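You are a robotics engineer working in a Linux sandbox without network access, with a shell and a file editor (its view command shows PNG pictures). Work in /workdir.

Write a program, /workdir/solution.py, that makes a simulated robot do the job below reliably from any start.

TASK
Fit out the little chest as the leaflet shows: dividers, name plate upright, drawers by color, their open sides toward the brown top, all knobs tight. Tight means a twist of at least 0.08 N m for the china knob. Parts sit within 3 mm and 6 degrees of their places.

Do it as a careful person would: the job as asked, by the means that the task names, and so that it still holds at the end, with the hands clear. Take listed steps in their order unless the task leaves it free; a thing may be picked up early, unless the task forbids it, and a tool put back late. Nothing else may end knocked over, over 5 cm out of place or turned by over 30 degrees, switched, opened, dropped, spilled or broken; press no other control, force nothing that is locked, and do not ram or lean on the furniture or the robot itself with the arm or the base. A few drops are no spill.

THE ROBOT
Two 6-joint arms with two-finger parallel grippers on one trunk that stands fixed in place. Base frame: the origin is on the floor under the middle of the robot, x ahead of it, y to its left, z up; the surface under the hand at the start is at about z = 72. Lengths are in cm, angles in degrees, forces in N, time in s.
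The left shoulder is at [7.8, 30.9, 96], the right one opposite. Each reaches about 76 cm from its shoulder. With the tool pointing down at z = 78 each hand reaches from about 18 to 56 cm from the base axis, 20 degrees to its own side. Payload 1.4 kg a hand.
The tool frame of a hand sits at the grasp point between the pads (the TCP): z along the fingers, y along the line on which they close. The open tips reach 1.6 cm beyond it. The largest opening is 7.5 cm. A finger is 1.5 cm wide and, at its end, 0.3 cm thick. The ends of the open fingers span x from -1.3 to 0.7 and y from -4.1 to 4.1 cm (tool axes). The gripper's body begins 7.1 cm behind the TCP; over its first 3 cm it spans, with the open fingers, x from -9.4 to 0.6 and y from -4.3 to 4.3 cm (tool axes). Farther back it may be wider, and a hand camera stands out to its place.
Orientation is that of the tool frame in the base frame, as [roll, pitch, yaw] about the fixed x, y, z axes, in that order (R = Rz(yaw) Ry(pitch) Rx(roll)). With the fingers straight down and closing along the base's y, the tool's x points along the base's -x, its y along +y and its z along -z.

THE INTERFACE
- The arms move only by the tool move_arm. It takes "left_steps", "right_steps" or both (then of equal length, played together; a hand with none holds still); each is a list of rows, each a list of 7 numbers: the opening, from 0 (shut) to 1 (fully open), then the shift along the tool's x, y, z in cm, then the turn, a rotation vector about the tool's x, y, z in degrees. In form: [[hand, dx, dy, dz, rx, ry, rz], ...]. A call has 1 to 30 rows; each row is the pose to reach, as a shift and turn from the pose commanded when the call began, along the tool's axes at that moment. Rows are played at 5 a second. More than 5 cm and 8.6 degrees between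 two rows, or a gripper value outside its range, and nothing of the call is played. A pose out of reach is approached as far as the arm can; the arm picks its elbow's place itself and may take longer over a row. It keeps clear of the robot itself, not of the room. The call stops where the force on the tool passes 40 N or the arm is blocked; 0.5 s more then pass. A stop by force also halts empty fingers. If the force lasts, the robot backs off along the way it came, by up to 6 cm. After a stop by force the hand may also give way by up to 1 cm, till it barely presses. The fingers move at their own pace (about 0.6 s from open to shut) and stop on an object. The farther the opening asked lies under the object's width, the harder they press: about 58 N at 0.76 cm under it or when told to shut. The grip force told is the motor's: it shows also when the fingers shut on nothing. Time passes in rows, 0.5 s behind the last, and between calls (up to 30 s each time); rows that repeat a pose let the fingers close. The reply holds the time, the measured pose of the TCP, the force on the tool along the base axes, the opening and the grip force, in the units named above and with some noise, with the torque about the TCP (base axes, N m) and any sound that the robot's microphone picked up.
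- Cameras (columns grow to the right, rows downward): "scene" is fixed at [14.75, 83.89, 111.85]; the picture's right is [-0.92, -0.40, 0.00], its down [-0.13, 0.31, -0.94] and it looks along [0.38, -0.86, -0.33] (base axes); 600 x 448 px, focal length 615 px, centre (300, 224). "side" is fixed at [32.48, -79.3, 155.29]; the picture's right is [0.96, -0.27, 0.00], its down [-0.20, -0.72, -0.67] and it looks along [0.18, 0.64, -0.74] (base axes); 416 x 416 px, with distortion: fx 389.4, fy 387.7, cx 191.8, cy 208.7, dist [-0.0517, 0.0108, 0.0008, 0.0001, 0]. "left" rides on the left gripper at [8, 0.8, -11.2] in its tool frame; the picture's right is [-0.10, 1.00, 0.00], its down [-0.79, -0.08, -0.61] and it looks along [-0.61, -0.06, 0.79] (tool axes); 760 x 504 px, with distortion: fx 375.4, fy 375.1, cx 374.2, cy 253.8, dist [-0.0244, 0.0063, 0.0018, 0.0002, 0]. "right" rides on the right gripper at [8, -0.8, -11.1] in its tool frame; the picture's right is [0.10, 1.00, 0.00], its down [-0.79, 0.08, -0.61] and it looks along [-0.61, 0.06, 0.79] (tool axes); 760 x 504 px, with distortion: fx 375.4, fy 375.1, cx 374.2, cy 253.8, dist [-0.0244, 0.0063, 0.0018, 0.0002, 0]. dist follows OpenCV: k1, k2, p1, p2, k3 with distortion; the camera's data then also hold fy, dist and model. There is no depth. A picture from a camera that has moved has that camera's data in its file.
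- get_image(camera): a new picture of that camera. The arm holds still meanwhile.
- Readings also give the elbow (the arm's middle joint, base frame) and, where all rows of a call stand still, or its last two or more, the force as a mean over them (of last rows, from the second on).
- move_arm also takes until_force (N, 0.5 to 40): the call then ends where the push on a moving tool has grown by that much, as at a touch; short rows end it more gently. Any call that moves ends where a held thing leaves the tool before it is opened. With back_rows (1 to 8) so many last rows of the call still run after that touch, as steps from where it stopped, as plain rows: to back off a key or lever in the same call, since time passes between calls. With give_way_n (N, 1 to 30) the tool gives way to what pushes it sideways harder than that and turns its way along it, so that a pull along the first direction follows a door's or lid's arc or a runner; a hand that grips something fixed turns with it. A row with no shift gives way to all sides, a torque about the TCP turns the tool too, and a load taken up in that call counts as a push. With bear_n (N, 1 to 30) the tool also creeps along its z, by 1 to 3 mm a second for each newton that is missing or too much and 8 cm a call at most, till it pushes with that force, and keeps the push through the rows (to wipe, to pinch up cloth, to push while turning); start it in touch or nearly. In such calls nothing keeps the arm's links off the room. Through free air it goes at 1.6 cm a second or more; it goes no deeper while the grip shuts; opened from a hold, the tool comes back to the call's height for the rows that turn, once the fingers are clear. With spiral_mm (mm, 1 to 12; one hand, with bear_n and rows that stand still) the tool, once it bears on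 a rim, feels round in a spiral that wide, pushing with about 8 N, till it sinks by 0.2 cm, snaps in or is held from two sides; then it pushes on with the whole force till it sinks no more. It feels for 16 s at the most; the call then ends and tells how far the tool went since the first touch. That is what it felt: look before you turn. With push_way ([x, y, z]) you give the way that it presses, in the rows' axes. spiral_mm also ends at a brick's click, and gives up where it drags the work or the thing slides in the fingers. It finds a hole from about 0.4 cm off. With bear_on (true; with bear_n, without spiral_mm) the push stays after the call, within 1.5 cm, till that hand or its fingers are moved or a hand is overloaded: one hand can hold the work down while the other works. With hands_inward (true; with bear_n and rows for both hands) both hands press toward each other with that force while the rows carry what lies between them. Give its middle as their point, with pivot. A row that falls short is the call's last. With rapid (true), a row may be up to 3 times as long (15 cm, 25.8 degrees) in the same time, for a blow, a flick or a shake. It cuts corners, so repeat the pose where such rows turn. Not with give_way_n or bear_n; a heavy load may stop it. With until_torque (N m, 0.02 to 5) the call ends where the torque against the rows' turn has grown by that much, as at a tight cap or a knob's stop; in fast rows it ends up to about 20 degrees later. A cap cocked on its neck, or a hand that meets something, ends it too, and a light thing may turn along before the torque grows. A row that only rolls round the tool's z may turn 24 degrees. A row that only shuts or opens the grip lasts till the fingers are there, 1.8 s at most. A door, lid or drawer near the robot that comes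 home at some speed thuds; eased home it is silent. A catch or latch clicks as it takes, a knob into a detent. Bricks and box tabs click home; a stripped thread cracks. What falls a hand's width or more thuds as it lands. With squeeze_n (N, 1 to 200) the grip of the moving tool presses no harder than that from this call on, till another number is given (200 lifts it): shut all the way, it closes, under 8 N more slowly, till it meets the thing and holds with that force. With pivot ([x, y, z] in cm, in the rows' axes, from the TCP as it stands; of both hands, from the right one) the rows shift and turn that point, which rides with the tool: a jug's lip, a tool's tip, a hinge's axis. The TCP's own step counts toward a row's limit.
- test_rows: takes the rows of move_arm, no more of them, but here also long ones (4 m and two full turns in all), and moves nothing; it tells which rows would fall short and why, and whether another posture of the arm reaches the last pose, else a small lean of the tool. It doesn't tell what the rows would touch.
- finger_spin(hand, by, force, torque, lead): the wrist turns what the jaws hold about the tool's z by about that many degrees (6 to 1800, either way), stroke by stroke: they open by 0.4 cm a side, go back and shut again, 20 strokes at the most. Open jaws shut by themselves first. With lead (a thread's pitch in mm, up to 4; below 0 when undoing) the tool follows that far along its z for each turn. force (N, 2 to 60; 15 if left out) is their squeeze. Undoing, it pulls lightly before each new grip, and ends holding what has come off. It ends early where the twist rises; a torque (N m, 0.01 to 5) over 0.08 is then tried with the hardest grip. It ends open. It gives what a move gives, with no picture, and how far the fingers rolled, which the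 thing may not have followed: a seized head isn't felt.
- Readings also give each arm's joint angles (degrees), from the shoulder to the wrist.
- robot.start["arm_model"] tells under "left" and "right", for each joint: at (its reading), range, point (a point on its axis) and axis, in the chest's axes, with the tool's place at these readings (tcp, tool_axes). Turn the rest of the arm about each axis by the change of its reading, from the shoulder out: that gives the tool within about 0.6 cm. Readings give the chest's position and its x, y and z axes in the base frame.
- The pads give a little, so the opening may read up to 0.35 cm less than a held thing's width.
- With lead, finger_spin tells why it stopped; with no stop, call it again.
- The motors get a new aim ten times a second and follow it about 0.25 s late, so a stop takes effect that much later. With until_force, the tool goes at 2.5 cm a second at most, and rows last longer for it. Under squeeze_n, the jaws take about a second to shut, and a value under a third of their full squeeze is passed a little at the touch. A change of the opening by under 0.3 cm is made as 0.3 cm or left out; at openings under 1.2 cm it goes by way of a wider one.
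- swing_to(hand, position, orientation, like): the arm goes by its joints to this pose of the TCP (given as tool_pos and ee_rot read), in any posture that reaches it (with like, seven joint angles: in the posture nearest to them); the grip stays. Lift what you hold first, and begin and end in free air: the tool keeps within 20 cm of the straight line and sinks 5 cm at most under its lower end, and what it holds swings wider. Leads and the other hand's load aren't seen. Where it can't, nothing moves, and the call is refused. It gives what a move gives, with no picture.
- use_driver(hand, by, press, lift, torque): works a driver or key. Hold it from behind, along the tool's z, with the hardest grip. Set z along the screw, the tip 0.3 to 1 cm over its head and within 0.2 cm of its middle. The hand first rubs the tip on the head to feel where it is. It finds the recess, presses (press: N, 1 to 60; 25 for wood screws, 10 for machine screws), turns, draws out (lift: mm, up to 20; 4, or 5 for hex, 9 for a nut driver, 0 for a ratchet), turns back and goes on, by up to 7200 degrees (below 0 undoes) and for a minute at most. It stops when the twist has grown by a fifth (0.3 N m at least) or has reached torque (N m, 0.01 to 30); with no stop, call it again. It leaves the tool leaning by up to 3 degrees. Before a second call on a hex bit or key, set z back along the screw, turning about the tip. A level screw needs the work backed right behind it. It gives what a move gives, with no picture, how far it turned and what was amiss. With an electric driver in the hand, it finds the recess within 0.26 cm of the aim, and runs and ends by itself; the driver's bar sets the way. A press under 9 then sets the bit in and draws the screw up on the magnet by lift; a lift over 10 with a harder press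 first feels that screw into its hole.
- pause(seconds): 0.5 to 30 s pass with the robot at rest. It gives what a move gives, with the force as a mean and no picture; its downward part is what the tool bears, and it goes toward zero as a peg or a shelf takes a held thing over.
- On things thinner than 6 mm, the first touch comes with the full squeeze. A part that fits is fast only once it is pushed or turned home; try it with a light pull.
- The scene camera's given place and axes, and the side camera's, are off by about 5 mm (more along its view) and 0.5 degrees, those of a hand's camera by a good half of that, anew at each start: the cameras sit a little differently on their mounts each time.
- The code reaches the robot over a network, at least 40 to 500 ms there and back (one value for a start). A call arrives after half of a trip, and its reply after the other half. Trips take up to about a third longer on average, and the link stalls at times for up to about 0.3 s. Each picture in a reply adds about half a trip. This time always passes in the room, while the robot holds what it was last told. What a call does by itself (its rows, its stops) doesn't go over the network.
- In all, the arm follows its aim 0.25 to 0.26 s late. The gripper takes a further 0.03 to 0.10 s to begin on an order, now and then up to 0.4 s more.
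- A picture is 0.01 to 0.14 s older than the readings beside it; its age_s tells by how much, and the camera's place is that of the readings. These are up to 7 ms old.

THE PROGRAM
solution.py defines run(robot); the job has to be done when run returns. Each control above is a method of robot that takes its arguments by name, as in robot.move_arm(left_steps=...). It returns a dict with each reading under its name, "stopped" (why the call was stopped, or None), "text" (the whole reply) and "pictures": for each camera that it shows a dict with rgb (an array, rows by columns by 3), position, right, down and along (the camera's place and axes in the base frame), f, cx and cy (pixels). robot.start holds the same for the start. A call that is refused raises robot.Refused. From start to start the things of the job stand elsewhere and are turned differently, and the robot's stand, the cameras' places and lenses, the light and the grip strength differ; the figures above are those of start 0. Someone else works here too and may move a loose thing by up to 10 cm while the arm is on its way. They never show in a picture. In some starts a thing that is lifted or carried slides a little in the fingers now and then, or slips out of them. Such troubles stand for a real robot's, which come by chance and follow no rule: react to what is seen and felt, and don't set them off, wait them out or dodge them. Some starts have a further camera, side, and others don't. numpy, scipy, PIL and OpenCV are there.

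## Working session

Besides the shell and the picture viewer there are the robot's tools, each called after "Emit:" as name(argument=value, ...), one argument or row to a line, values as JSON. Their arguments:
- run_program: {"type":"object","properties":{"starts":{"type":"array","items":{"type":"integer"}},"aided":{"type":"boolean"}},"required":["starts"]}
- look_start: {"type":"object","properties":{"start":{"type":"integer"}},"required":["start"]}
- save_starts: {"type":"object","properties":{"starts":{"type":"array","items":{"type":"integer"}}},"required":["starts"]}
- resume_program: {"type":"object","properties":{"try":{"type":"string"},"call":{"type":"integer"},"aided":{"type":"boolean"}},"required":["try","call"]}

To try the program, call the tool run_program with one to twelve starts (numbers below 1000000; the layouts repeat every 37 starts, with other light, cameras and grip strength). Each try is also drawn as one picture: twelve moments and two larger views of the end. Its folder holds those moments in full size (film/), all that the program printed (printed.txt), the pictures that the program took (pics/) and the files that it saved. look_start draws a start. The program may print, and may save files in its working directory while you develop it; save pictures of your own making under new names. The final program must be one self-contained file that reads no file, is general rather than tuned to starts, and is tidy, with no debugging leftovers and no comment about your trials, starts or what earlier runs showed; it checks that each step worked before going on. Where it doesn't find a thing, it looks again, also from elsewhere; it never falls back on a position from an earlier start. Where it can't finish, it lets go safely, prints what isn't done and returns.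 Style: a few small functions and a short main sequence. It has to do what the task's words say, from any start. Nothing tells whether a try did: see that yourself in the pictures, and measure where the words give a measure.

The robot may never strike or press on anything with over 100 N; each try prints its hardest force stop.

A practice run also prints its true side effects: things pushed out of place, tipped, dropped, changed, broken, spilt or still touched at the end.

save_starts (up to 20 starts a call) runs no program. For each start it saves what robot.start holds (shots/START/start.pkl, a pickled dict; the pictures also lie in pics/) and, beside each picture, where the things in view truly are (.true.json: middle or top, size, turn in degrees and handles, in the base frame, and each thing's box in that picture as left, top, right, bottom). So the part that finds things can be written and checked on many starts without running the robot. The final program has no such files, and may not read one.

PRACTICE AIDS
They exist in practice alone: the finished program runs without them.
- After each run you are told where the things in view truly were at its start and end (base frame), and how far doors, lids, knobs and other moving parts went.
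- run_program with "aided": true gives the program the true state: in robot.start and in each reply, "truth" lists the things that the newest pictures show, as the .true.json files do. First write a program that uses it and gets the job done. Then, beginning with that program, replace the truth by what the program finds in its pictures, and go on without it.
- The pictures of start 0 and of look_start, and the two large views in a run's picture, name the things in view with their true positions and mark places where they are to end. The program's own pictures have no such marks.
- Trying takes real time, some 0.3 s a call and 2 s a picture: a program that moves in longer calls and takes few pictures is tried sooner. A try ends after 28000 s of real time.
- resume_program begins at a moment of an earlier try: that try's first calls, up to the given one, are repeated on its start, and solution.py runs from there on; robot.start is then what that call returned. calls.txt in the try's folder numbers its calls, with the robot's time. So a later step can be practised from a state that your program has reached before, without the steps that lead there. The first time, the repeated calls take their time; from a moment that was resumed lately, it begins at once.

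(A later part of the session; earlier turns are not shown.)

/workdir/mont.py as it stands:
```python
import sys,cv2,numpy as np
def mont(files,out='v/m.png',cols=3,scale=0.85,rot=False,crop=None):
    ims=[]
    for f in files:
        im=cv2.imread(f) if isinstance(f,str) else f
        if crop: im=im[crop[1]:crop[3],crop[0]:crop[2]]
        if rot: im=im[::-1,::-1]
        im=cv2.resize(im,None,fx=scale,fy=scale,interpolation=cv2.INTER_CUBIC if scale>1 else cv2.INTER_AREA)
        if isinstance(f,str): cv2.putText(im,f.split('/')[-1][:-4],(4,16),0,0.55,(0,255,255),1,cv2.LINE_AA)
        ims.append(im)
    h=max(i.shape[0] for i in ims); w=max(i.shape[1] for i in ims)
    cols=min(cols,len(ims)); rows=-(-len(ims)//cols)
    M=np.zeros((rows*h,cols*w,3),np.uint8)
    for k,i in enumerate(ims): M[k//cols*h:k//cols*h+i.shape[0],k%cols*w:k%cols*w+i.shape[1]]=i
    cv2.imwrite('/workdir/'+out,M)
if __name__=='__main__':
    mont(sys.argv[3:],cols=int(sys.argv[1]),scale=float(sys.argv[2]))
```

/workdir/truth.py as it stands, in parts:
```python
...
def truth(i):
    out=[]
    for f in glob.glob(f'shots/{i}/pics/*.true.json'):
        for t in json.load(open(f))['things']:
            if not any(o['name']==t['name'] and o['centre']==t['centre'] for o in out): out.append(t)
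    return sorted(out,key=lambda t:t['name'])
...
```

```bash
cd /workdir && cat src/50_calibrate.py src/60_find.py build.py dev_base.py
```

```text
# ---------------------------------------------------------------- calibration

AHEAD = np.array([0, 15, 70, 95, 0, 0]) * DEG
SURVEY = [(22, 50, 97, 10, -12), (33, 50, 97, 10, -4), (46, 46, 96, 0, 10), (48, 22, 96, 0, 10),
          (36, 5, 97, -15, 2), (23, 18, 97, 0, -12), (34, 24, 97, 0, -5)]


def rest_pose(arm):
    return pointing_down(22, 48 * arm.side, 98)


def survey_poses(arm):
    return [pointing_down(x, y * arm.side, z, yaw * arm.side * DEG, pitch * DEG) for x, y, z, yaw, pitch in SURVEY]


def match_fingers(views, tool):
    """Fits the fingers' outlines in all views. Gives the worst quality and the tool's pose."""
    for reaches in ((8, 5, 3), (2,)):
        fits = []
        for view, fingers in views:
            fits.append(fit_shape(fingers, tool, view, [0.4, 0.4, 0.4, *[0.25 * DEG] * 3], reaches, anchor=np.eye(4)))
            tool = fits[-1].pose
    return min(fit.quality for fit in fits), tool


def fit_mount(arm):
    """Finds where the camera truly sits, from the fingers' outlines at two gaps."""
    views = []
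    for gap in (FULL_GAP, 3):
        arm.set_gap(gap)
        views.append((arm.look(masked=False), finger_shape(arm.gap)))
        views[-1][0].camera = arm.read_mount
    steps = np.linspace(-1, 1, 6)
    firsts = shift(*grid(steps, steps * 0.7, steps))
    quality, tool = max((match_fingers(views, first) for first in firsts), key=lambda found: found[0])
    arm.mount = invert(tool) @ arm.read_mount
    return quality > 0.8


def spot_chest(view, poses, radius):
    """The best fit of the chest near any of the poses."""
    scans = sorted((scan(CHEST, pose, view, radius) for pose in poses), key=lambda found: -found[0])
    firsts = [pose for _, pose in scans[:4]]
    return best_fit(CHEST, [*firsts, firsts[0] @ turn("z", np.pi)], view, loose(3, 6), 30, reaches=(12, 8, 5, 3, 2))


def search_chest(views):
    """The chest's pose from the view that shows it best, or None."""
    x, y, yaw = grid([30, 42, 54], [-12, 0, 12, 24], np.arange(36) * 10 * DEG)
    fits = [spot_chest(view, standing(x, y, TABLE, yaw), 7) for view in views]
    best = max(fits, key=lambda fit: fit.evidence * (fit.quality > 0.75))
    return best.pose if best.quality > 0.75 else None


def viewing_poses(arm, target, distance, yaws, pitches, tilts=(0,)):
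    """Tool poses from which the camera sees the target clear of the fingers."""
    yaw, pitch, tilt = grid(yaws, pitches, tilts)
    sight = arm.mount[:3, 3] + distance * np.array([-np.sin(22 * DEG), 0, np.cos(22 * DEG)])
    return pointing_down(*target, yaw, pitch) @ turn("x", tilt) @ shift(*-sight)


def calibration_poses(arm, chest, count):
    """Views of the chest whose joint angles differ as much as they can, ordered by the wrist's roll."""
    middle = carry(chest, np.array([[0, 1.2, RIM]]))[0]
    poses = np.vstack([viewing_poses(arm, middle, distance, np.arange(-180, 180, 15) * DEG,
                                     np.array([-15, 0, 15, 30]) * DEG, np.array([-25, -12, 0, 12, 25]) * DEG)
                       for distance in (24, 32)])
    usable = (arm.room(poses) > 6 * DEG) & (poses[:, 2, 3] > 86) & (poses[:, 0, 3] > 24)
    usable &= (poses[:, 0, 3] < middle[0] + 3) & (poses[:, 1, 3] * arm.side > -18)
    poses = poses[usable & (arm.solve(poses)[:, 2] > 40 * DEG)]
    joints = arm.solve(poses) * [2, 2, 1, 2, 2, 1]
    chosen = [int(joints[:, 5].argmin())]
    while len(chosen) < count:
        chosen.append(int(norm(joints[:, None] - joints[chosen]).min(1).argmax()))
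    return poses[sorted(chosen, key=lambda index: joints[index, 5])]


def fit_errors(arms, sightings, chest):
    """Fits the arms' errors and the chest's place to sightings: (arm, joints, chest in the tool's axes).
    Gives the chest's pose and each sighting's misfit."""
    def misfits(values):
        errors = dict(zip(arms, values[3:].reshape(len(arms), -1)))
        seen = np.array([true_pose(joints, arm.side, errors[arm]) @ local for arm, joints, local in sightings])
        return to_twist(invert(standing(*values[:2], TABLE, values[2])) @ seen) * [1, 1, 1, 15, 15, 15]

    def residuals(values):
        sizes = misfits(values) / 0.1
        sizes /= (1 + (sizes ** 2).sum(1, keepdims=True) / 25) ** 0.25
        errors = values[3:].reshape(len(arms), -1)
        ahead = [true_pose(AHEAD, arm.side, own) - forward(AHEAD, arm.side) for arm, own in zip(arms, errors)]
        return np.r_[sizes.ravel(), ((errors - USUAL_ERRORS) / ERROR_SPREAD).ravel(), np.ravel(ahead)[3::4] / 0.3]

    first = np.r_[chest[:2, 3], yaw_of(chest), np.concatenate([arm.errors for arm in arms])]
    values = least_squares(residuals, first, x_scale=np.r_[1, 1, 0.05, np.tile(ERROR_SPREAD, len(arms))]).x
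    for arm, errors in zip(arms, values[3:].reshape(len(arms), -1)):
        arm.errors = errors
    return standing(*values[:2], TABLE, values[2]), norm(misfits(values))


def survey(arm, poses):
    """Views from the poses, past the shut fingers."""
    arm.opening = 0.0
    views = []
    for pose in poses:
        arm.swing(pose)
        views.append(arm.look())
    return views


def calibrate(arms):
    """Fits the arms' errors to views of the chest. Gives the chest's pose and all views."""
    views, sightings = [], []
    for arm in arms:
        arm.swing(pointing_down(38, 24 * arm.side, 91))
        fit_mount(arm)
        views += survey(arm, survey_poses(arm))
        chest = search_chest(views[-4:])
        if chest is None:
            raise Trouble("the chest isn't in sight")
        for view in survey(arm, calibration_poses(arm, chest, 7)):
            fit = spot_chest(view, chest @ turn("z", np.arange(-12, 13, 4) * DEG), 8)
            views.append(view)
            if fit.quality > 0.75:
                sightings.append((arm, view.joints, arm.mount @ invert(view.camera) @ fit.pose))
        arm.swing(rest_pose(arm))
    chest, misfits = fit_errors(arms, sightings, chest)
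    for view in views:
        view.camera = true_pose(view.joints, view.arm.side, view.arm.errors) @ view.arm.mount
    return chest, views, misfits


# ---------------------------------------------------------------- finding things

STEP = 0.5
MAP_X, MAP_Y = np.meshgrid(np.arange(5, 85, STEP), np.arange(-70, 80, STEP), indexing="ij")
BOARD_HALF = np.array([14, 11])


def mosaics(views, paint, heights):
    """Maps of how like the paint the views show each place, at each of the heights."""
    points = np.stack(np.broadcast_arrays(MAP_X, MAP_Y, np.reshape(heights, (-1, 1, 1))), -1).astype(np.float32)
    sums = np.zeros(points.shape[:-1] + (2,), np.float32)
    for view in views:
        nearness = (1 + np.square(points - view.eye).sum(-1, keepdims=True) / 30 ** 2) ** -3
        sums += nearness * view.sample(np.dstack([view.likeness(paint), view.free]), view.project(points))
    return sums[..., 0] / (sums[..., 1] + 0.005)


def off_board(board, points):
    """How far outside a board the points lie."""
    return (abs((points[..., :2] - board[:2, 3]) @ board[:2, :2]) - BOARD_HALF).max(-1)


def find_boards(views):
    """The poses of the two boards on which the parts were laid out."""
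    wood = np.minimum(2 * mosaics(views, BOARD_PAINT, BOARD)[0], 1)
    around = np.stack(np.meshgrid(*[np.arange(-22, 22.1, STEP)] * 2, indexing="ij"), -1)
    yaws = np.arange(180) * DEG
    outlines = [off_board(turn("z", yaw), around) for yaw in yaws]
    scores = np.array([cv2.filter2D(wood, -1, -np.sin(out.clip(-3, 3) * np.pi / 3)) for out in outlines])
    boards = []
    for _ in range(2):
        way, *cell = np.unravel_index(scores.argmax(), scores.shape)
        boards.append(standing(MAP_X[*cell], MAP_Y[*cell], TABLE, yaws[way]))
        scores[:, np.hypot(MAP_X - MAP_X[*cell], MAP_Y - MAP_Y[*cell]) < 22] = 0
    return boards


def paint_spots(kind, views):
    """Points at which the views agree in showing the kind's paint, the clearest first."""
    heights = TABLE + np.array([1.5, 2.7, 4.2, 5.7])
    maps = np.array([cv2.GaussianBlur(one, (0, 0), min(kind.shape.radius, 4) * 0.3 / STEP)
                     for one in mosaics(views, kind.paint, heights)])
    best = maps.max(0)
    best -= cv2.blur(best, (int(4 * kind.shape.radius / STEP),) * 2)
    peaks = (best == cv2.dilate(best, np.ones((5, 5)))) & (best > 0.04)
    return np.c_[MAP_X[peaks], MAP_Y[peaks], heights[maps.argmax(0)[peaks]]][np.argsort(-best[peaks])]


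def best_views(views, point, radius, covers, count):
    """The views that show most of what lies around the point, and from nearest."""
    around = point + radius * np.array(circle(0, 0, 0, 1, 8) + [(0, 0, 0)] * 4)
    merits = np.array([(view.shows(around, covers).mean() - 0.6) / norm(view.eye - point) ** 2 for view in views])
    return [views[index] for index in np.argsort(-merits)[:count] if merits[index] > 0]


def fit_upright(shape, pose, view, spread, covers, **options):
    """A fit whose spread is given in the room's axes: sideways, in height, in lean and in turn."""
    spread = np.array(spread)[[0, 0, 1, 2, 2, 3]] * [1, 1, 1, DEG, DEG, DEG]
    return fit_shape(shape, pose, view, spread, covers=covers, axes=shift(*place(pose, shape.middle)), **options)


def merge_fits(shape, fits, views, prior):
    """One pose from a fit in each view: the mean turn, where the lines of sight meet."""
    weights = np.array([max(fit.quality - 0.5, 0.01) ** 2 for fit in fits])
    middles = [place(fit.pose, shape.middle) for fit in fits]
    sights = [unit(middle - view.eye) for middle, view in zip(middles, views)]
    across = [weight * (np.eye(3) - 0.98 * np.outer(sight, sight)) for weight, sight in zip(weights, sights)]
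    pull = np.diag([0, 0, 0.03 * weights.sum()])
    middle = np.linalg.solve(sum(across) + pull, sum(map(np.dot, across, middles)) + pull @ place(prior, shape.middle))
    pose = shift(*middle)
    pose[:3, :3] = Rotation.from_matrix([fit.pose[:3, :3] for fit in fits]).mean(weights).as_matrix()
    return pose @ shift(*-shape.middle)


def fit_in_views(shape, pose, views, covers):
    """Fits a shape to all the views at once."""
    for spread in ((0.7, 0.4, 6, 6), (0.4, 0.3, 4, 4)):
        pose = merge_fits(shape, [fit_upright(shape, pose, view, spread, covers) for view in views], views, pose)
    fits = [fit_upright(shape, pose, view, (0.2, 0.15, 1.5, 1.5), covers, reaches=(4, 3, 2)) for view in views]
    counts = np.array([fit.count for fit in fits]) + 1e-6
    quality = np.average([fit.quality for fit in fits], weights=counts)
    return Fit(pose, quality, counts.sum(), sum(fit.strain for fit in fits))


def recognize(kind, spot, level, views, covers):
    """The best fit of the kind near a spot, in whichever way it rests on the level there."""
    poses = [shift(*spot[:2] - place(rest, kind.spot)[:2], level) @ rest for rest in kind.rests]
    firsts = []
    for view in views[:2]:
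        scans = sorted((scan(kind.shape, pose, view, kind.shape.radius * 0.7, covers) for pose in poses),
                       key=lambda found: -found[0])
        fits = [fit_upright(kind.shape, pose, view, (1, 0.4, 8, 8), covers) for _, pose in scans[:8]]
        firsts += sorted(fits, key=lambda fit: -fit.evidence)[:3]
    fits = [fit_in_views(kind.shape, fit.pose, views, covers) for fit in firsts]
    return max(fits, key=lambda fit: fit.evidence, default=Fit(poses[0], 0.0, 0))


import glob,sys,os
def lib(): return ''.join(open(f).read() for f in sorted(glob.glob('/workdir/src/*.py')))
src=lib()
open('/workdir/lib.py','w').write(src)
extra=''.join(open(f).read()+'\n' for f in sys.argv[1:])
if extra or 'def run(' in src: open('/workdir/solution.py','w').write(src.rstrip()+'\n'+('\n\n'+extra if extra else ''))
import pickle,time,base64,builtins
np.set_printoptions(precision=2,suppress=True,linewidth=200)
class Rec:
    def __init__(s,robot): s.r=robot; s.start=robot.start; s.Refused=robot.Refused; s.last=robot.start; s.n=0
    def __getattr__(s,n):
        def f(**k):
            s.last=getattr(s.r,n)(**k); s.n+=1; return s.last
        return f
LOG=[]
_look=Arm.look
def look(a,masked=True):
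    v=_look(a,masked); p=a.robot.last['pictures'][a.name]; v.n=len(LOG); v.truth=a.robot.last.get('truth')
    LOG.append(dict(tag='',call=a.robot.n,h=a.name,joints=a.joints,aim=a.aim,gap=a.gap,pic=dict(p,rgb=cv2.imencode('.png',p['rgb'])[1]),masked=masked,truth=v.truth,fits=[])); return v
Arm.look=look
def note(v,name,pose): LOG[v.n]['fits'].append((name,pose))
def tpose(t):
    n=t['name']; p=standing(*t['centre'][:2],t['foot_top_z'][0],t['yaw']*DEG)
    return p@shift(y=-.75) if 'frame' in n else p
def dump(arms,**k):
    pickle.dump(dict(log=LOG,arms={a.name:(a.errors,a.mount,a.read_mount) for a in arms},**k),open('data.pkl','wb'))
def tw(p): t=to_twist(p); return np.r_[t[:3],t[3:]/DEG]
def restore(robot,state):
    arms=[]
    for h in ('right','left'):
        a=Arm.__new__(Arm); a.robot=robot; a.name=h; a.side=1 if h=='left' else -1
        a.errors,a.mount,a.read_mount=state['arms'][h]; a.opening=1.0
        a.take_reply(robot.pause(seconds=.5)); a.aim=a.joints; arms.append(a)
    return arms
def resync(a):
    p=forward(a.joints,a.side)
    a.take_reply(a.robot.swing_to(hand=a.name,position=p[:3,3].tolist(),orientation=Rotation.from_matrix(p[:3,:3]).as_euler('xyz',degrees=True).tolist())); a.aim=backward(p,a.side)
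```

```bash
cd /workdir && cat dev_skill.py dev_skill2.py; echo ------; cat e9.py; echo ------; cat e10.py; echo -----; cat e1.py mkstate.py
```

```text
def refit(shape,pose,view,radius=2.0,covers=(),spread=None):
    spread=np.array([1.5,1.5,.2,.5*DEG,.5*DEG,6*DEG]) if spread is None else spread
    _,found=scan(shape,pose,view,radius,covers)
    return best_fit(shape,[found,pose],view,spread,covers=covers)
def e_pick(a,shape,pose,grip,width,margin=1.5,lift=7,covers=(),**kw):
    a.opening=min((width+2*margin)/7.5,1)
    hover=shift(z=6)@pose@grip
    up=a.tool; 
    if up[2,3]<86: a.line(shift(z=86-up[2,3])@up)
    a.swing(shift(z=max(0,86-hover[2,3]))@hover); a.line(hover)
    v=a.look(); f=refit(shape,pose,v,covers=covers); print(' see',f.quality,tw(invert(pose)@f.pose)); pose=f.pose; note(v,shape.name,pose)
    a.line(shift(z=3)@pose@grip,wobble=1)
    v=a.look(); f=refit(shape,pose,v,1,covers=covers); print(' see',f.quality,tw(invert(pose)@f.pose)); pose=f.pose; note(v,shape.name,pose)
    a.line(pose@grip,step=1); print(' at',tw(invert(pose@grip)@a.tool))
    dz=a.tool[2,3]-(pose@grip)[2,3]
    if dz>.2: a.line(shift(z=-dz)@pose@grip); print(' at',tw(invert(pose@grip)@a.tool))
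    a.set_gap(0,rows=5,**kw); print(' gap',a.gap)
    held=invert(a.tool)@pose
    a.line(shift(z=lift)@a.tool)
    v=a.look(); f=inhand(a,shape,held@shift(y=-(invert(held)@np.array([0,0,0,1.]))[1]*-1*0),v) if 0 else inhand(a,shape,flat(held,grip),v); print(' held',f.quality,tw(grip@invert(a.tool)@f.pose),'gap',a.gap)
    return invert(a.tool)@f.pose
def inhand(a,shape,held,v,covers=()):
    x,p=grid([0,-.4,-.2,.2,.4],np.array([0,-8,-4,4,8])*DEG)
    f=best_fit(shape,a.tool@shift(x-.5,0,.8)@turn('y',p)@shift(.5,0,-.8)@held,v,np.array([.15,.05,.15,.4*DEG,2*DEG,.4*DEG]),0,axes=a.tool,reaches=(6,4,3,2),covers=covers); note(v,shape.name,f.pose); return f
def see_chest(a,chest,v,covers=()):
    f=best_fit(CHEST,[chest],v,loose(1,2),covers=covers); note(v,'CHEST',f.pose); return f
def e_align(a,shape,held,chest,seat,up,n=3,tol=.05):
    for it in range(n+1):
        a.line(chest@shift(z=up)@seat@invert(held),wobble=1 if it else 0)
        v=a.look(); h=inhand(a,shape,held,v); held=invert(a.tool)@h.pose
        c=see_chest(a,chest,v,[(h.pose,shape.boxes)]); chest=c.pose
        e=tw(invert(chest@shift(z=up)@seat)@h.pose); print(' align q %.2f %.2f'%(h.quality,c.quality),e,'call',a.robot.n)
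        if it and norm(e[:2])<tol: break
    return held,chest
def status(a,shape,held,chest,seat,tag=''):
    v=a.look(); c=see_chest(a,chest,v,[(a.tool@held,shape.boxes)]); h=inhand(a,shape,held,v,[(c.pose,CHEST.boxes)])
    print(' %s q %.2f %.2f'%(tag,h.quality,c.quality),'err',tw(invert(c.pose@seat)@h.pose),'slip',tw(invert(held)@invert(a.tool)@h.pose),'chest',tw(invert(chest)@c.pose),'F',a.reply[a.name+'_force'],'call',a.robot.n)
    return invert(a.tool)@h.pose,c.pose
for n in 'CHEST LONG_DIVIDER SHORT_DIVIDER PLATE DRAWER KNOB'.split(): globals()[n].name=n
def truth_of(truth,word,k=0): return tpose([t for t in truth if word in t['name']][k])

def flat(held,grip):
    t=to_twist(held@grip)*[1,0,1,0,1,0]; return from_twist(t)@invert(grip)

def tr(v,word): return [(t['centre'],t['yaw'],t['tilt']) for t in v.truth or [] if word in t['name']]
def last_truth(word): return [(t['centre'],t['yaw'],t['tilt']) for t in LOG[-1]['truth'] or [] if word in t['name']]
def shake(a,poses,amp=1.3,**kw):
    n=len(poses); k=np.arange(n)[:,None]
    period=np.array([4,6,6,6,5,4.5]); ph=np.array([0,0,np.pi,0,0,0])
    d=np.clip(1.5*np.sin(2*np.pi*k/period+ph+.4),-1,1)*JOINT_FRICTION*amp*np.minimum(1,(n-1-k)/4)
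    return a.play(a.solve(poses)+d,**kw)
class J:
    def __init__(s,a,sh,held,chest,seat,word): s.a,s.sh,s.held,s.chest,s.seat,s.word=a,sh,held,chest,seat,word
    def measure(s,tag,ref=np.eye(4),refit=True):
        a=s.a; v=a.look(); c=see_chest(a,s.chest,v,[(a.tool@s.held,s.sh.boxes)]+[(s.chest@p,b) for p,b in INSIDE]); q=0
        slip=np.zeros(6)
        if refit:
            h=inhand(a,s.sh,s.held,v,[(c.pose,CHEST.boxes)]); slip=tw(invert(a.tool@s.held)@h.pose); s.held=invert(a.tool)@h.pose; q=h.quality
        moved=tw(invert(s.chest)@c.pose)[[0,1,5]]; s.chest=c.pose
        e=tw(invert(s.chest@s.seat@ref)@a.tool@s.held@ref)
        print(' %-5s q %.2f %.2f'%(tag,q,c.quality),e,'slip',slip[:3].round(1),'mv',moved.round(1),[t for t in last_truth(s.word) if t[0][2]>74.95 and abs(t[0][0]-s.chest[0,3])<10 and abs(t[0][1]-s.chest[1,3])<10][-1:],a.robot.n); return e
    def at(s,rel): return s.chest@s.seat@rel@invert(s.held)
INSIDE=[]
def leave(a,width,margin=.8):
    a.set_gap(width+2*margin,rows=4); a.line(shift(z=6)@a.tool,step=1.5)
def e_divider(a,sh,half,pose,chest,seat,word):
    grip=pointing_down(2.3-half,0,4.0,0,0); tilt=np.degrees(1.5/2/half)
    held=e_pick(a,sh,pose,grip,.5,covers=[(pose,np.array([[(1-half,-1.15,0),(half-1,1.15,1.35)]]))])
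    j=J(a,sh,held,chest,seat,word); ref=shift(-half)
    def end(x,y,z,tilt,yaw=0): return j.at(shift(-half+x,y,4.4+z)@turn('z',yaw)@turn('y',-np.asarray(tilt)*DEG)@shift(half))
    a.swing(end(.1,0,4,tilt))
    for trial in range(4):
        a.line(end(0,0,1.5,tilt)); j.measure('a',ref)
        a.line(end(0,0,1.5,tilt),wobble=1); j.measure('b',ref)
        k=np.arange(22)
        shake(a,end(0,.2*np.sin(k*2*np.pi/9)*(k<18),np.interp(k,[0,3,21],[1,.3,-1]),tilt))
        e=j.measure('P1',ref,False)
        if e[2]<4.1 and abs(e[1])<.12:
            shake(a,end(-.2,0,-1,np.interp(k,[0,2,21],[1,.7,-.3])*tilt,np.sin(k*2*np.pi/7)*.1/half)); j.measure('P2',ref,False)
            shake(a,end(0,0,np.interp(k[:12],[0,11],[-1,-4.6]),0)); e=j.measure('home',ref,False)
            if e[2]<.8: break
        a.line(shift(z=3)@a.tool,step=1)
    leave(a,.5); INSIDE.append((seat,sh.boxes)); a.look(); print(last_truth(word))
    return j.chest
def e_insert(a,sh,pose,grip,width,chest,seat,word,entry,release,test,spiral=.15):
    held=e_pick(a,sh,pose,grip,width,margin=.9,lift=8)
    j=J(a,sh,held,chest,seat,word); a.swing(j.at(shift(z=entry+4)))
    for trial in range(5):
        a.line(j.at(shift(z=entry+1.5))); j.measure('a')
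        a.line(j.at(shift(z=entry+1.5)),wobble=1); j.measure('b')
        k=np.arange(22); r=spiral*np.minimum(k/10,1)*(k<18)
        shake(a,j.at(shift(r*np.cos(k*.8),r*np.sin(k*.8),entry+np.interp(k,[0,3,21],[1,.3,-1.2]))))
        e=j.measure('P1',refit=False)
        if e[2]<entry-test: break
    if release<entry-1.2:
        shake(a,j.at(shift(z=np.linspace(entry-1.2,release,10)))); j.measure('P2',refit=False)
    return j
def best_grip(a,pose,seatpose,grips):
    return max(grips,key=lambda g:min(a.room(pose@g[0]),a.room(seatpose@g[0]),a.room(shift(z=8)@seatpose@g[0])))
------
FRONT=Shape([line for z in (4.29, 5.17) for side in (-1, 1) for line in ([(-2.6, 2.42 * side, z), (2.6, 2.42 * side, z)], [(2.82 * side, -2.2, z), (2.82 * side, 2.2, z)])],DRAWER.boxes,.2); FRONT.name='DRAWER'
def tr2():
    T=LOG[-1]['truth']; d=[t for t in T if 'teal' in t['name']][0]; k=min([t for t in T if 'knob' in t['name']],key=lambda t:norm(np.array(t['centre'][:2])-d['centre'][:2]))
    return (np.array(k['centre'])-d['centre']-[0,0,3.3]).round(2),k['tilt'],d['centre'][:2]
def run(robot):
    robot=Rec(robot); arms=restore(robot,STATE); a=arms[0]; a.opening=0; chest=STATE['chest']; T=STATE['truth']
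    INSIDE[:]=STATE['inside']; resync(a)
    seat=shift(0,-CELL_Y/2,.95); g=pointing_down(0,0,2.55,30*DEG)@shift(.3); held=invert(g); stud=None
    def see(tag,refit=True):
        nonlocal chest,held,stud
        v=a.look(); mine=[(a.tool@held,KNOB.boxes)]; c=see_chest(a,chest,v,[(chest@p,b) for p,b in INSIDE]+mine); chest=c.pose
        d=best_fit(FRONT,[chest@seat],v,np.array([.15,.15,.05,.2*DEG,.2*DEG,2*DEG]),0,reaches=(4,3,2),covers=mine+[(chest@p,b) for p,b in INSIDE[3:5]]); note(v,'DRAWER',d.pose)
        q=0
        if refit: h=inhand(a,KNOB,held,v); held=invert(a.tool)@h.pose; q=h.quality
        stud=shift(*place(d.pose,[0,0,5.2])); e=(a.tool@held)[:3,3]-stud[:3,3]
        print('%-4s q %.2f %.2f %.2f'%(tag,c.quality,d.quality,q),'dr',tw(invert(chest@seat)@d.pose)[:3],'e',e,'T',*tr2(),a.reply['right_force'],robot.n); return e
    at=lambda rel: stud@rel@invert(held)
    try:
        see('0')
        for mode in ('s.15','s.25','s.25','s.35','b','b'):
            a.line(at(shift(z=3.0))); see('a'); a.line(at(shift(z=2.6)),wobble=1); see('b')
            if mode[0]=='s':
                k=np.arange(44); r=float(mode[1:])*np.interp(k,[0,10,36,43],[0,.3,1,0])
                shake(a,at(shift(r*np.cos(k*.7),r*np.sin(k*.7),np.interp(k,[0,3,14,43],[2,1.3,0,-.3]))))
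            else:
                k=np.arange(12); shake(a,at(shift(z=np.interp(k,[0,3,11],[2,1.3,.6]))))
                rep=robot.move_arm(right_steps=[[0,0,0,0,0,0,0]]*3,bear_n=5,spiral_mm=4); a.take_reply(rep); print([l for l in rep['text'].split('\n') if not l.startswith(('left','right','chest'))])
            see(mode,False)
            if mode=='b': resync(a)
        print('calls',robot.n)
    finally: dump(arms,chest=chest,truth=T,inside=INSIDE)
------
FRONT=Shape([line for z in (4.29, 5.17) for side in (-1, 1) for line in ([(-2.6, 2.42 * side, z), (2.6, 2.42 * side, z)], [(2.82 * side, -2.2, z), (2.82 * side, 2.2, z)])],DRAWER.boxes,.2); FRONT.name='DRAWER'
def tr2():
    T=LOG[-1]['truth']; d=[t for t in T if 'teal' in t['name']][0]; k=min([t for t in T if 'knob' in t['name']],key=lambda t:norm(np.array(t['centre'][:2])-d['centre'][:2]))
    f=[t for t in T if 'frame' in t['name']][0]
    return round(k['centre'][2]-d['centre'][2]-3.3,2),k['yaw'],k['tilt'],d['centre'],d['tilt'],f['yaw']
def run(robot):
    robot=Rec(robot); arms=restore(robot,STATE); a=arms[0]; a.opening=0; chest=STATE['chest']; T=STATE['truth']
    INSIDE[:]=STATE['inside']; resync(a)
    seat=shift(0,-CELL_Y/2,6.15); covers=lambda:[(chest@p,b) for p,b in INSIDE]
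    def see(tag):
        nonlocal chest
        v=a.look(); c=see_chest(a,chest,v,covers()+[(a.tool@invert(g),KNOB.boxes)]); mv=tw(invert(chest)@c.pose)[[0,1,5]]; chest=c.pose
        print(tag,'q%.2f'%c.quality,mv.round(1),'tcp',place(invert(chest@seat)@a.tool,[-.3,0,0]).round(1),'r%.0f'%(a.joints[5]/DEG),*tr2(),a.reply['right_torque'][2],a.gap,(a.reply['stopped'] or '')[:70],robot.n,[l for l in a.reply['text'].split('\n') if 'sound' in l])
    g=pointing_down(0,0,2.55)@shift(.3)
    def poses(rolls,z):
        p=place(chest@seat,[0,0,z]); yaws=np.arange(-180,180)*DEG
        P=standing(*p,yaws)@g; r=a.solve(P)[:,5]; o=np.argsort(r)
        return standing(*p,np.interp(rolls,r[o],np.unwrap(yaws[o])))@g
    try:
        see('start'); z=.4
        for i in range(12):
            r0=a.joints[5]
            stop=a.play(a.solve(poses(np.arange(r0,108*DEG,7.5*DEG)[1:],z)),until_torque=.12,squeeze_n=20)
            see('turn')
            if stop: break
            a.set_gap(5,rows=2)
            z=max(z-.07,0)
            a.play(a.solve(poses(np.arange(a.joints[5],-108*DEG,-7.5*DEG)[1:],z+.3))); see('back')
            a.set_gap(0,rows=6,squeeze_n=20)
        print('calls',robot.n)
    finally: dump(arms,chest=chest,truth=T,inside=INSIDE)
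-----
def run(robot):
    robot=Rec(robot)
    arms=[Arm(robot,'right'),Arm(robot,'left')]
    for a in arms: a.swing(rest_pose(a))
    chest,views,mis=calibrate(arms); print(len(mis),mis)
    print('calls',robot.n)
    dump(arms,chest=chest,truth=robot.start['truth'])
import pickle,sys,base64
d=pickle.load(open(f'runs/{sys.argv[1]}/data.pkl','rb')); d.pop('log')
open('state.py','w').write("STATE=pickle.loads(base64.b64decode(%r))\n"%base64.b64encode(pickle.dumps(d)))
```

```bash
cd /workdir && cat o4.py dl.py show.py truth.py; python truth.py | head -60; ls runs
```

```text
from dl import *
import time,sys
from mont import mont
def level(B,p): return BOARD if min(off_board(b,p) for b in B)<0 else TABLE
def inside(pose,shape,p,m):
    l=place(invert(pose),p); return (l[:2]>shape.boxes[:,0,:2].min(0)-m).all() and (l[:2]<shape.boxes[:,1,:2].max(0)+m).all() and -m-3<l[2]<shape.boxes[:,1,2].max()+m+1
for s in (eval(sys.argv[1]) if len(sys.argv)>1 else STARTS):
    d,V=dataset(s); t0=time.time(); B=find_boards(V); chest=d['chest']; known=[(chest,CHEST)]
    print('start',s,'%.1f'%(time.time()-t0))
    for kind in KINDS:
        t0=time.time(); covers=[(p,sh.boxes) for p,sh in known]
        S=[p for p in paint_spots(kind,V) if not any(inside(q,sh,p,.5 if sh is not CHEST else 1.8) for q,sh in known) and min(off_board(b,p) for b in B)<22][:kind.count*2+3]
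        T=[t for t in d['truth'] if kind.name.split()[0] in t['name'].replace('name plate','name')]
        out=[];F=[]
        for p in S:
            if any(inside(f.pose,kind.shape,p,.5) for f in F if f.quality>.65): continue
            vs=best_views(V,p,min(kind.shape.radius,4),covers,4); f=recognize(kind,p,level(B,p),vs,covers); F.append(f)
            m=place(f.pose,kind.shape.middle); t=min(T,key=lambda t:norm(m[:2]-t['centre'][:2])); e=norm(m[:2]-t['centre'][:2])
            out.append(('[q%.2f e%d n%d d%.1f z%.1f l%d/%d y%d]'%(f.quality,f.evidence,len(vs),e,m[2]-t['centre'][2],lean_of(f.pose)/DEG,t['tilt'],((yaw_of(f.pose)/DEG-t['yaw']+90)%180-90)*(kind is not KNOBS)) if e<2 else '%.2f/%d'%(f.quality,f.evidence)))
        for f in sorted(F,key=lambda f:-f.evidence)[:kind.count]: known.append((f.pose,kind.shape))
        print('  %-6s %.0fs'%(kind.name[:6],time.time()-t0),*out)
from lib import *
import pickle
np.set_printoptions(precision=2,suppress=True,linewidth=200)
def load(run):
    d=pickle.load(open(f'/workdir/runs/{run}/data.pkl','rb'))
    return d
def view_of(d,e,errors=None,mask=True):
    er,mount,rm=d['arms'][e['h']]
    if errors is not None: er=errors
    pic=dict(e['pic']); pic['rgb']=cv2.imdecode(pic['rgb'],1)
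    tool=true_pose(e['joints'],1 if e['h']=='left' else -1,er)
    v=View(pic,tool@mount); v.tool=tool; v.raw=cv2.undistort(pic['rgb'],np.array([[v.focal[0],0,v.centre[0]],[0,v.focal[1],v.centre[1]],[0,0,1]]),np.array(pic['dist'],float))
    if mask: v.mask_gripper(tool,e['gap'])
    return v
def crop(v,pt,r=60,s=5,shapes=(),gamma=1):
    c=v.project(np.array(pt,float)).round().astype(int)
    src=getattr(v,'raw',None)
    if src is None: src=v.rgb.clip(0,255).astype(np.uint8)
    im=cv2.copyMakeBorder(src[:,:,::-1],300,300,300,300,0)
    c=np.clip(c,[-200,-200],[960,700])
    im=im[c[1]+300-r:c[1]+300+r,c[0]+300-r:c[0]+300+r]
    im=cv2.resize(im,None,fx=s,fy=s,interpolation=cv2.INTER_CUBIC)
    if gamma!=1: im=(255*(im/255.)**gamma).astype(np.uint8)
    for k,(sh,pose) in enumerate(shapes):
        P,_=sh.edges(carry(invert(pose),v.eye[None])[0])
        for p in (v.project(carry(pose,P))-c+r+.5)*s-.5: cv2.circle(im,tuple((p*4).round().astype(int)),4,[(0,255,0),(255,0,0),(0,0,255)][k%3],-1,cv2.LINE_AA,2)
    return np.ascontiguousarray(im[::-1,::-1])
STARTS=[37,38,41,43,49,51,57,63,65,66,69,72]
def dataset(s,run='029'):
    d=load(f'{run}_start{s}')
    V=[view_of(d,e) for e in d['log'] if e['masked']]
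    H=[e['h'] for e in d['log'] if e['masked']]
    for h in ('left','right'):
        own=[v for v,k in zip(V,H) if k==h]; w=table_color(own)
        for v in own: v.white=w
    return d,V
from dl import *
from mont import mont
import sys,lib
def show(run,idx,cols=3,scale=.8,box=None,dots=True):
    d=load(run); ims=[]
    for i in idx or range(len(d['log'])):
        e=d['log'][i]; v=view_of(d,e); s=max(scale,1); im=cv2.resize(v.raw[:,:,::-1],None,fx=s,fy=s,interpolation=cv2.INTER_CUBIC)
        for k,(n,pose) in enumerate(e['fits'] if dots else []):
            P,_=getattr(lib,n).edges(place(invert(pose),v.eye)); P=carry(pose,P); P=P[v.shows(P)]
            for q in (v.project(P)+.5)*s-.5: cv2.circle(im,tuple(q.round().astype(int)),int(s>1.4),[(0,255,0),(255,0,0),(0,0,255)][k%3],-1)
        im=np.ascontiguousarray(im[::-1,::-1])
        if box: im=im[int(box[1]*s):int(box[3]*s),int(box[0]*s):int(box[2]*s)].copy()
        cv2.putText(im,f"{i} c{e['call']}",(4,20),0,.7,(0,255,255),2); ims.append(im)
    mont(ims,cols=cols,scale=min(scale,1))
if __name__=='__main__':
    a=sys.argv; show(a[1],eval(a[2]) if len(a)>2 else None,*(eval(x) for x in a[3:]))
import json,glob,pickle
def truth(i):
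    out=[]
    for f in glob.glob(f'shots/{i}/pics/*.true.json'):
        for t in json.load(open(f))['things']:
            if not any(o['name']==t['name'] and o['centre']==t['centre'] for o in out): out.append(t)
    return sorted(out,key=lambda t:t['name'])
if __name__=='__main__':
  for i in range(37):
    s=pickle.load(open(f'shots/{i}/start.pkl','rb'))
    T=truth(i)
    f=[t for t in T if 'frame' in t['name']][0]
    ld=[t for t in T if 'long' in t['name']]
    odd=[(t['name'][:9],t['tilt']) for t in T if t['tilt']>2]
    print(i,len(T),'side' in s['pictures'],f['centre'],f['yaw'],'L',[(t['centre'][:2],t['yaw']) for t in ld],odd)
0 16 True [52.5, -4.6, 74.9] 28.0 L [([62.7, -36.5], -90.0)] [('green min', 17)]
1 16 True [38.6, 11.4, 74.9] -90.0 L [([52.5, -22.3], -87.0)] [('china kno', 180), ('name plat', 11), ('yellow mi', 12)]
2 16 True [48.9, 4.6, 74.9] -178.0 L [([57.6, -27.0], -88.0)] [('pink mini', 12)]
3 16 True [49.4, 13.2, 74.9] -174.0 L [([62.7, -21.5], -90.0)] [('grey mini', 11)]
4 16 True [43.6, 17.9, 74.9] 94.0 L [([47.7, -16.3], -87.0)] [('china kno', 74), ('grey mini', 87), ('yellow mi', 9)]
5 16 True [42.9, 5.0, 74.9] -7.0 L [([52.7, -21.5], -90.0)] []
6 16 True [53.6, 4.9, 74.9] 84.0 L [([67.7, -27.4], -92.0)] [('name plat', 17), ('pink mini', 19)]
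7 16 True [39.4, 7.6, 74.9] 106.0 L [([52.7, -21.5], -90.0)] [('yellow mi', 13)]
8 16 True [53.4, -0.2, 74.9] -39.0 L [([63.0, -33.0], -88.0)] [('green min', 12), ('yellow mi', 14)]
9 16 True [54.7, 9.1, 74.9] 172.0 L [([63.6, -22.0], -86.0)] [('pink mini', 12)]
10 16 True [41.2, 0.9, 74.9] -96.0 L [([57.7, -26.5], -90.0)] [('green min', 15)]
11 16 True [30.9, 8.5, 74.9] -21.0 L [([47.7, -21.5], -90.0)] [('grey mini', 18)]
12 16 True [36.2, 15.3, 74.9] 29.0 L [([47.7, -16.5], -90.0)] [('china kno', 180), ('green min', 14), ('grey mini', 12), ('yellow mi', 87)]
13 16 True [44.8, 7.0, 74.9] -175.0 L [([57.7, -26.5], -90.0)] [('grey mini', 14)]
14 16 True [47.9, 15.0, 74.9] -18.0 L [([58.2, -17.8], -91.0)] [('china kno', 180), ('pink mini', 87)]
15 16 True [47.6, 4.6, 74.9] 31.0 L [([57.7, -26.5], -90.0)] [('green min', 13), ('grey mini', 11)]
16 16 True [47.1, -4.3, 74.9] -114.0 L [([58.0, -37.7], -90.0)] [('green min', 12), ('grey mini', 15)]
17 16 True [42.9, 7.9, 74.9] -107.0 L [([52.7, -21.5], -90.0)] [('pink mini', 17)]
18 16 True [53.8, 9.2, 74.9] -88.0 L [([64.1, -21.6], -89.0)] [('grey mini', 15), ('yellow mi', 14)]
19 16 True [48.1, 15.4, 74.9] 60.0 L [([57.7, -16.5], -90.0)] [('green min', 14)]
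20 16 True [51.7, 3.0, 74.9] -24.0 L [([67.7, -26.5], -90.0)] [('name plat', 19)]
21 16 True [54.7, 0.5, 74.9] -64.0 L [([62.7, -31.5], -90.0)] [('grey mini', 11)]
22 16 True [48.2, 14.1, 74.9] 158.0 L [([57.7, -16.5], -90.0)] [('pink mini', 14)]
23 16 True [54.3, 7.3, 74.9] 10.0 L [([62.7, -21.5], -90.0)] [('grey mini', 13)]
24 16 True [44.7, 13.0, 74.9] 172.0 L [([58.1, -20.4], -85.0)] [('grey mini', 13), ('name plat', 11)]
25 16 True [52.9, 4.9, 74.9] 99.0 L [([62.7, -26.5], -90.0)] []
26 16 True [33.4, 7.1, 74.9] 6.0 L [([47.7, -21.5], -90.0)] [('china kno', 70)]
27 16 True [43.2, 13.6, 74.9] 177.0 L [([57.7, -16.5], -90.0)] [('grey mini', 17), ('pink mini', 14)]
28 16 True [47.6, 4.3, 74.9] -80.0 L [([57.7, -26.5], -90.0)] [('green min', 17), ('grey mini', 13), ('pink mini', 87)]
29 16 True [43.6, 2.2, 74.9] -151.0 L [([52.7, -26.5], -90.0)] [('green min', 24)]
30 16 True [45.1, 6.3, 74.9] -12.0 L [([52.7, -21.5], -90.0)] [('grey mini', 14), ('name plat', 10), ('pink mini', 12)]
31 16 True [43.0, -0.1, 74.9] -14.0 L [([52.7, -31.5], -90.0)] [('pink mini', 12)]
32 16 True [45.9, 3.1, 74.9] 172.0 L [([57.7, -26.5], -90.0)] [('china kno', 73), ('green min', 87), ('grey mini', 13), ('name plat', 14), ('pink mini', 10)]
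33 16 True [47.8, 5.7, 74.9] 158.0 L [([57.7, -26.5], -90.0)] []
34 16 True [44.8, 6.8, 74.9] 79.0 L [([57.7, -21.5], -90.0)] [('china kno', 180), ('grey mini', 15)]
35 16 True [55.2, 7.9, 74.9] 142.0 L [([62.8, -23.4], -92.0)] [('grey mini', 13), ('name plat', 13), ('yellow mi', 87)]
36 16 True [43.5, 9.8, 74.9] 117.0 L [([52.7, -21.5], -90.0)] [('yellow mi', 16)]
003_start4
004_start26
005_start11
005_start26
006_start10
006_start5
007_start23
007_start25
008_start12
008_start4
009_start1
009_start12
009_start14
009_start20
009_start26
009_start28
009_start29
009_start32
009_start34
009_start35
009_start4
009_start6
010_start26
010_start5
011_start26
012_start26
013_start26
014_start26
015_start26
016_start26
017_start26
018_start26
019_start26
020_start26
021_start26
022_start26
023_start26
024_start26
025_start26
026_start26
027_start26
028_start26
029_start37
029_start38
029_start41
029_start43
029_start49
029_start51
029_start57
029_start63
029_start65
029_start66
029_start69
029_start72
```

View /workdir/start0/pics/000_scene.png

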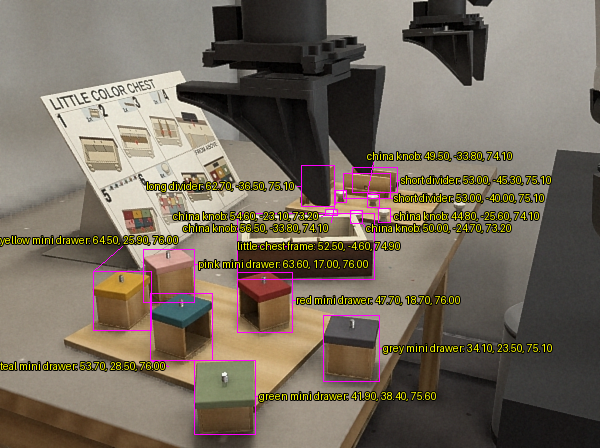

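View /workdir/start0/pics/000_side.png

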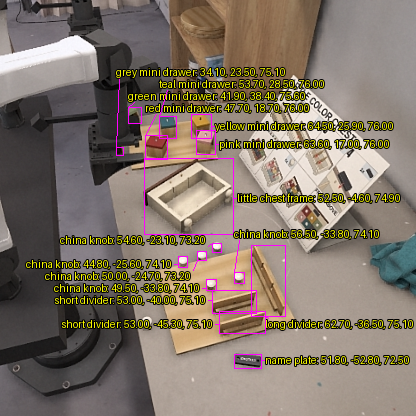

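```bash
cd /workdir && cat mont.py; python - <<'E'
from truth import *
for t in truth(4): print(t)
E
python show.py 029_start41 "[2,3,4,5,6,7,18,19,20,21,22,23]" 4 0.6
```

```text
import sys,cv2,numpy as np
def mont(files,out='v/m.png',cols=3,scale=0.85,rot=False,crop=None):
    ims=[]
    for f in files:
        im=cv2.imread(f) if isinstance(f,str) else f
        if crop: im=im[crop[1]:crop[3],crop[0]:crop[2]]
        if rot: im=im[::-1,::-1]
        im=cv2.resize(im,None,fx=scale,fy=scale,interpolation=cv2.INTER_CUBIC if scale>1 else cv2.INTER_AREA)
        if isinstance(f,str): cv2.putText(im,f.split('/')[-1][:-4],(4,16),0,0.55,(0,255,255),1,cv2.LINE_AA)
        ims.append(im)
    h=max(i.shape[0] for i in ims); w=max(i.shape[1] for i in ims)
    cols=min(cols,len(ims)); rows=-(-len(ims)//cols)
    M=np.zeros((rows*h,cols*w,3),np.uint8)
    for k,i in enumerate(ims): M[k//cols*h:k//cols*h+i.shape[0],k%cols*w:k%cols*w+i.shape[1]]=i
    cv2.imwrite('/workdir/'+out,M)
if __name__=='__main__':
    mont(sys.argv[3:],cols=int(sys.argv[1]),scale=float(sys.argv[2]))
{'name': 'china knob', 'centre': [39.4, -4.5, 73.0], 'size': [2.3, 2.2, 2.4], 'yaw': -157.0, 'tilt': 74, 'foot_top_z': [71.2, 74.9], 'box': [197, 268, 209, 280]}
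{'name': 'china knob', 'centre': [41.4, -14.0, 74.1], 'size': [2.3, 2.2, 2.4], 'yaw': 3.0, 'tilt': 0, 'foot_top_z': [72.9, 75.3], 'box': [177, 295, 187, 307]}
{'name': 'china knob', 'centre': [37.6, 0.3, 73.2], 'size': [2.3, 2.2, 2.4], 'yaw': -135.0, 'tilt': 0, 'foot_top_z': [72.0, 74.4], 'box': [205, 253, 214, 264]}
{'name': 'china knob', 'centre': [32.9, -14.2, 74.1], 'size': [2.3, 2.2, 2.4], 'yaw': -173.0, 'tilt': 0, 'foot_top_z': [72.9, 75.3], 'box': [150, 275, 160, 287]}
{'name': 'china knob', 'centre': [25.7, 6.6, 73.2], 'size': [2.3, 2.2, 2.4], 'yaw': -147.0, 'tilt': 0, 'foot_top_z': [72.0, 74.4], 'box': [186, 218, 194, 228]}
{'name': 'green mini drawer', 'centre': [21.9, 47.2, 76.0], 'size': [5.7, 4.9, 6.2], 'yaw': -106.0, 'tilt': 0, 'foot_top_z': [72.9, 79.1], 'box': [251, 137, 274, 161]}
{'name': 'grey mini drawer', 'centre': [29.5, 27.3, 74.4], 'size': [5.7, 4.9, 6.2], 'yaw': 36.0, 'tilt': 87, 'foot_top_z': [71.8, 77.0], 'box': [236, 178, 257, 201]}
{'name': 'little chest frame', 'centre': [43.6, 17.9, 74.9], 'size': [20.8, 16.8, 5.8], 'yaw': 94.0, 'tilt': 0, 'foot_top_z': [72.0, 77.8], 'box': [220, 188, 313, 270]}
{'name': 'long divider', 'centre': [47.7, -16.3, 75.1], 'size': [17.7, 0.5, 4.4], 'yaw': -87.0, 'tilt': 0, 'foot_top_z': [72.9, 77.3], 'box': [169, 289, 222, 360]}
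{'name': 'name plate', 'centre': [24.0, -22.5, 73.4], 'size': [5.4, 2.0, 1.0], 'yaw': 97.0, 'tilt': 0, 'foot_top_z': [72.9, 73.9], 'box': [92, 274, 114, 296]}
{'name': 'pink mini drawer', 'centre': [44.4, 39.4, 76.0], 'size': [5.7, 4.9, 6.2], 'yaw': -87.0, 'tilt': 0, 'foot_top_z': [72.9, 79.1], 'box': [299, 174, 324, 203]}
{'name': 'red mini drawer', 'centre': [35.4, 39.0, 76.0], 'size': [5.7, 4.9, 6.2], 'yaw': -87.0, 'tilt': 0, 'foot_top_z': [72.9, 79.1], 'box': [272, 163, 297, 190]}
{'name': 'short divider', 'centre': [38.2, -20.4, 75.1], 'size': [10.2, 0.5, 4.4], 'yaw': 3.0, 'tilt': 0, 'foot_top_z': [72.9, 77.3], 'box': [133, 291, 170, 328]}
{'name': 'short divider', 'centre': [38.6, -25.7, 75.1], 'size': [10.2, 0.5, 4.4], 'yaw': 3.0, 'tilt': 0, 'foot_top_z': [72.9, 77.3], 'box': [115, 307, 154, 347]}
{'name': 'teal mini drawer', 'centre': [32.3, 46.7, 76.0], 'size': [5.7, 4.9, 6.2], 'yaw': 51.0, 'tilt': 0, 'foot_top_z': [72.9, 79.1], 'box': [277, 150, 300, 171]}
{'name': 'yellow mini drawer', 'centre': [43.4, 58.4, 75.6], 'size': [5.7, 4.9, 6.2], 'yaw': -127.0, 'tilt': 9, 'foot_top_z': [71.9, 79.2], 'box': [323, 150, 349, 171]}
```

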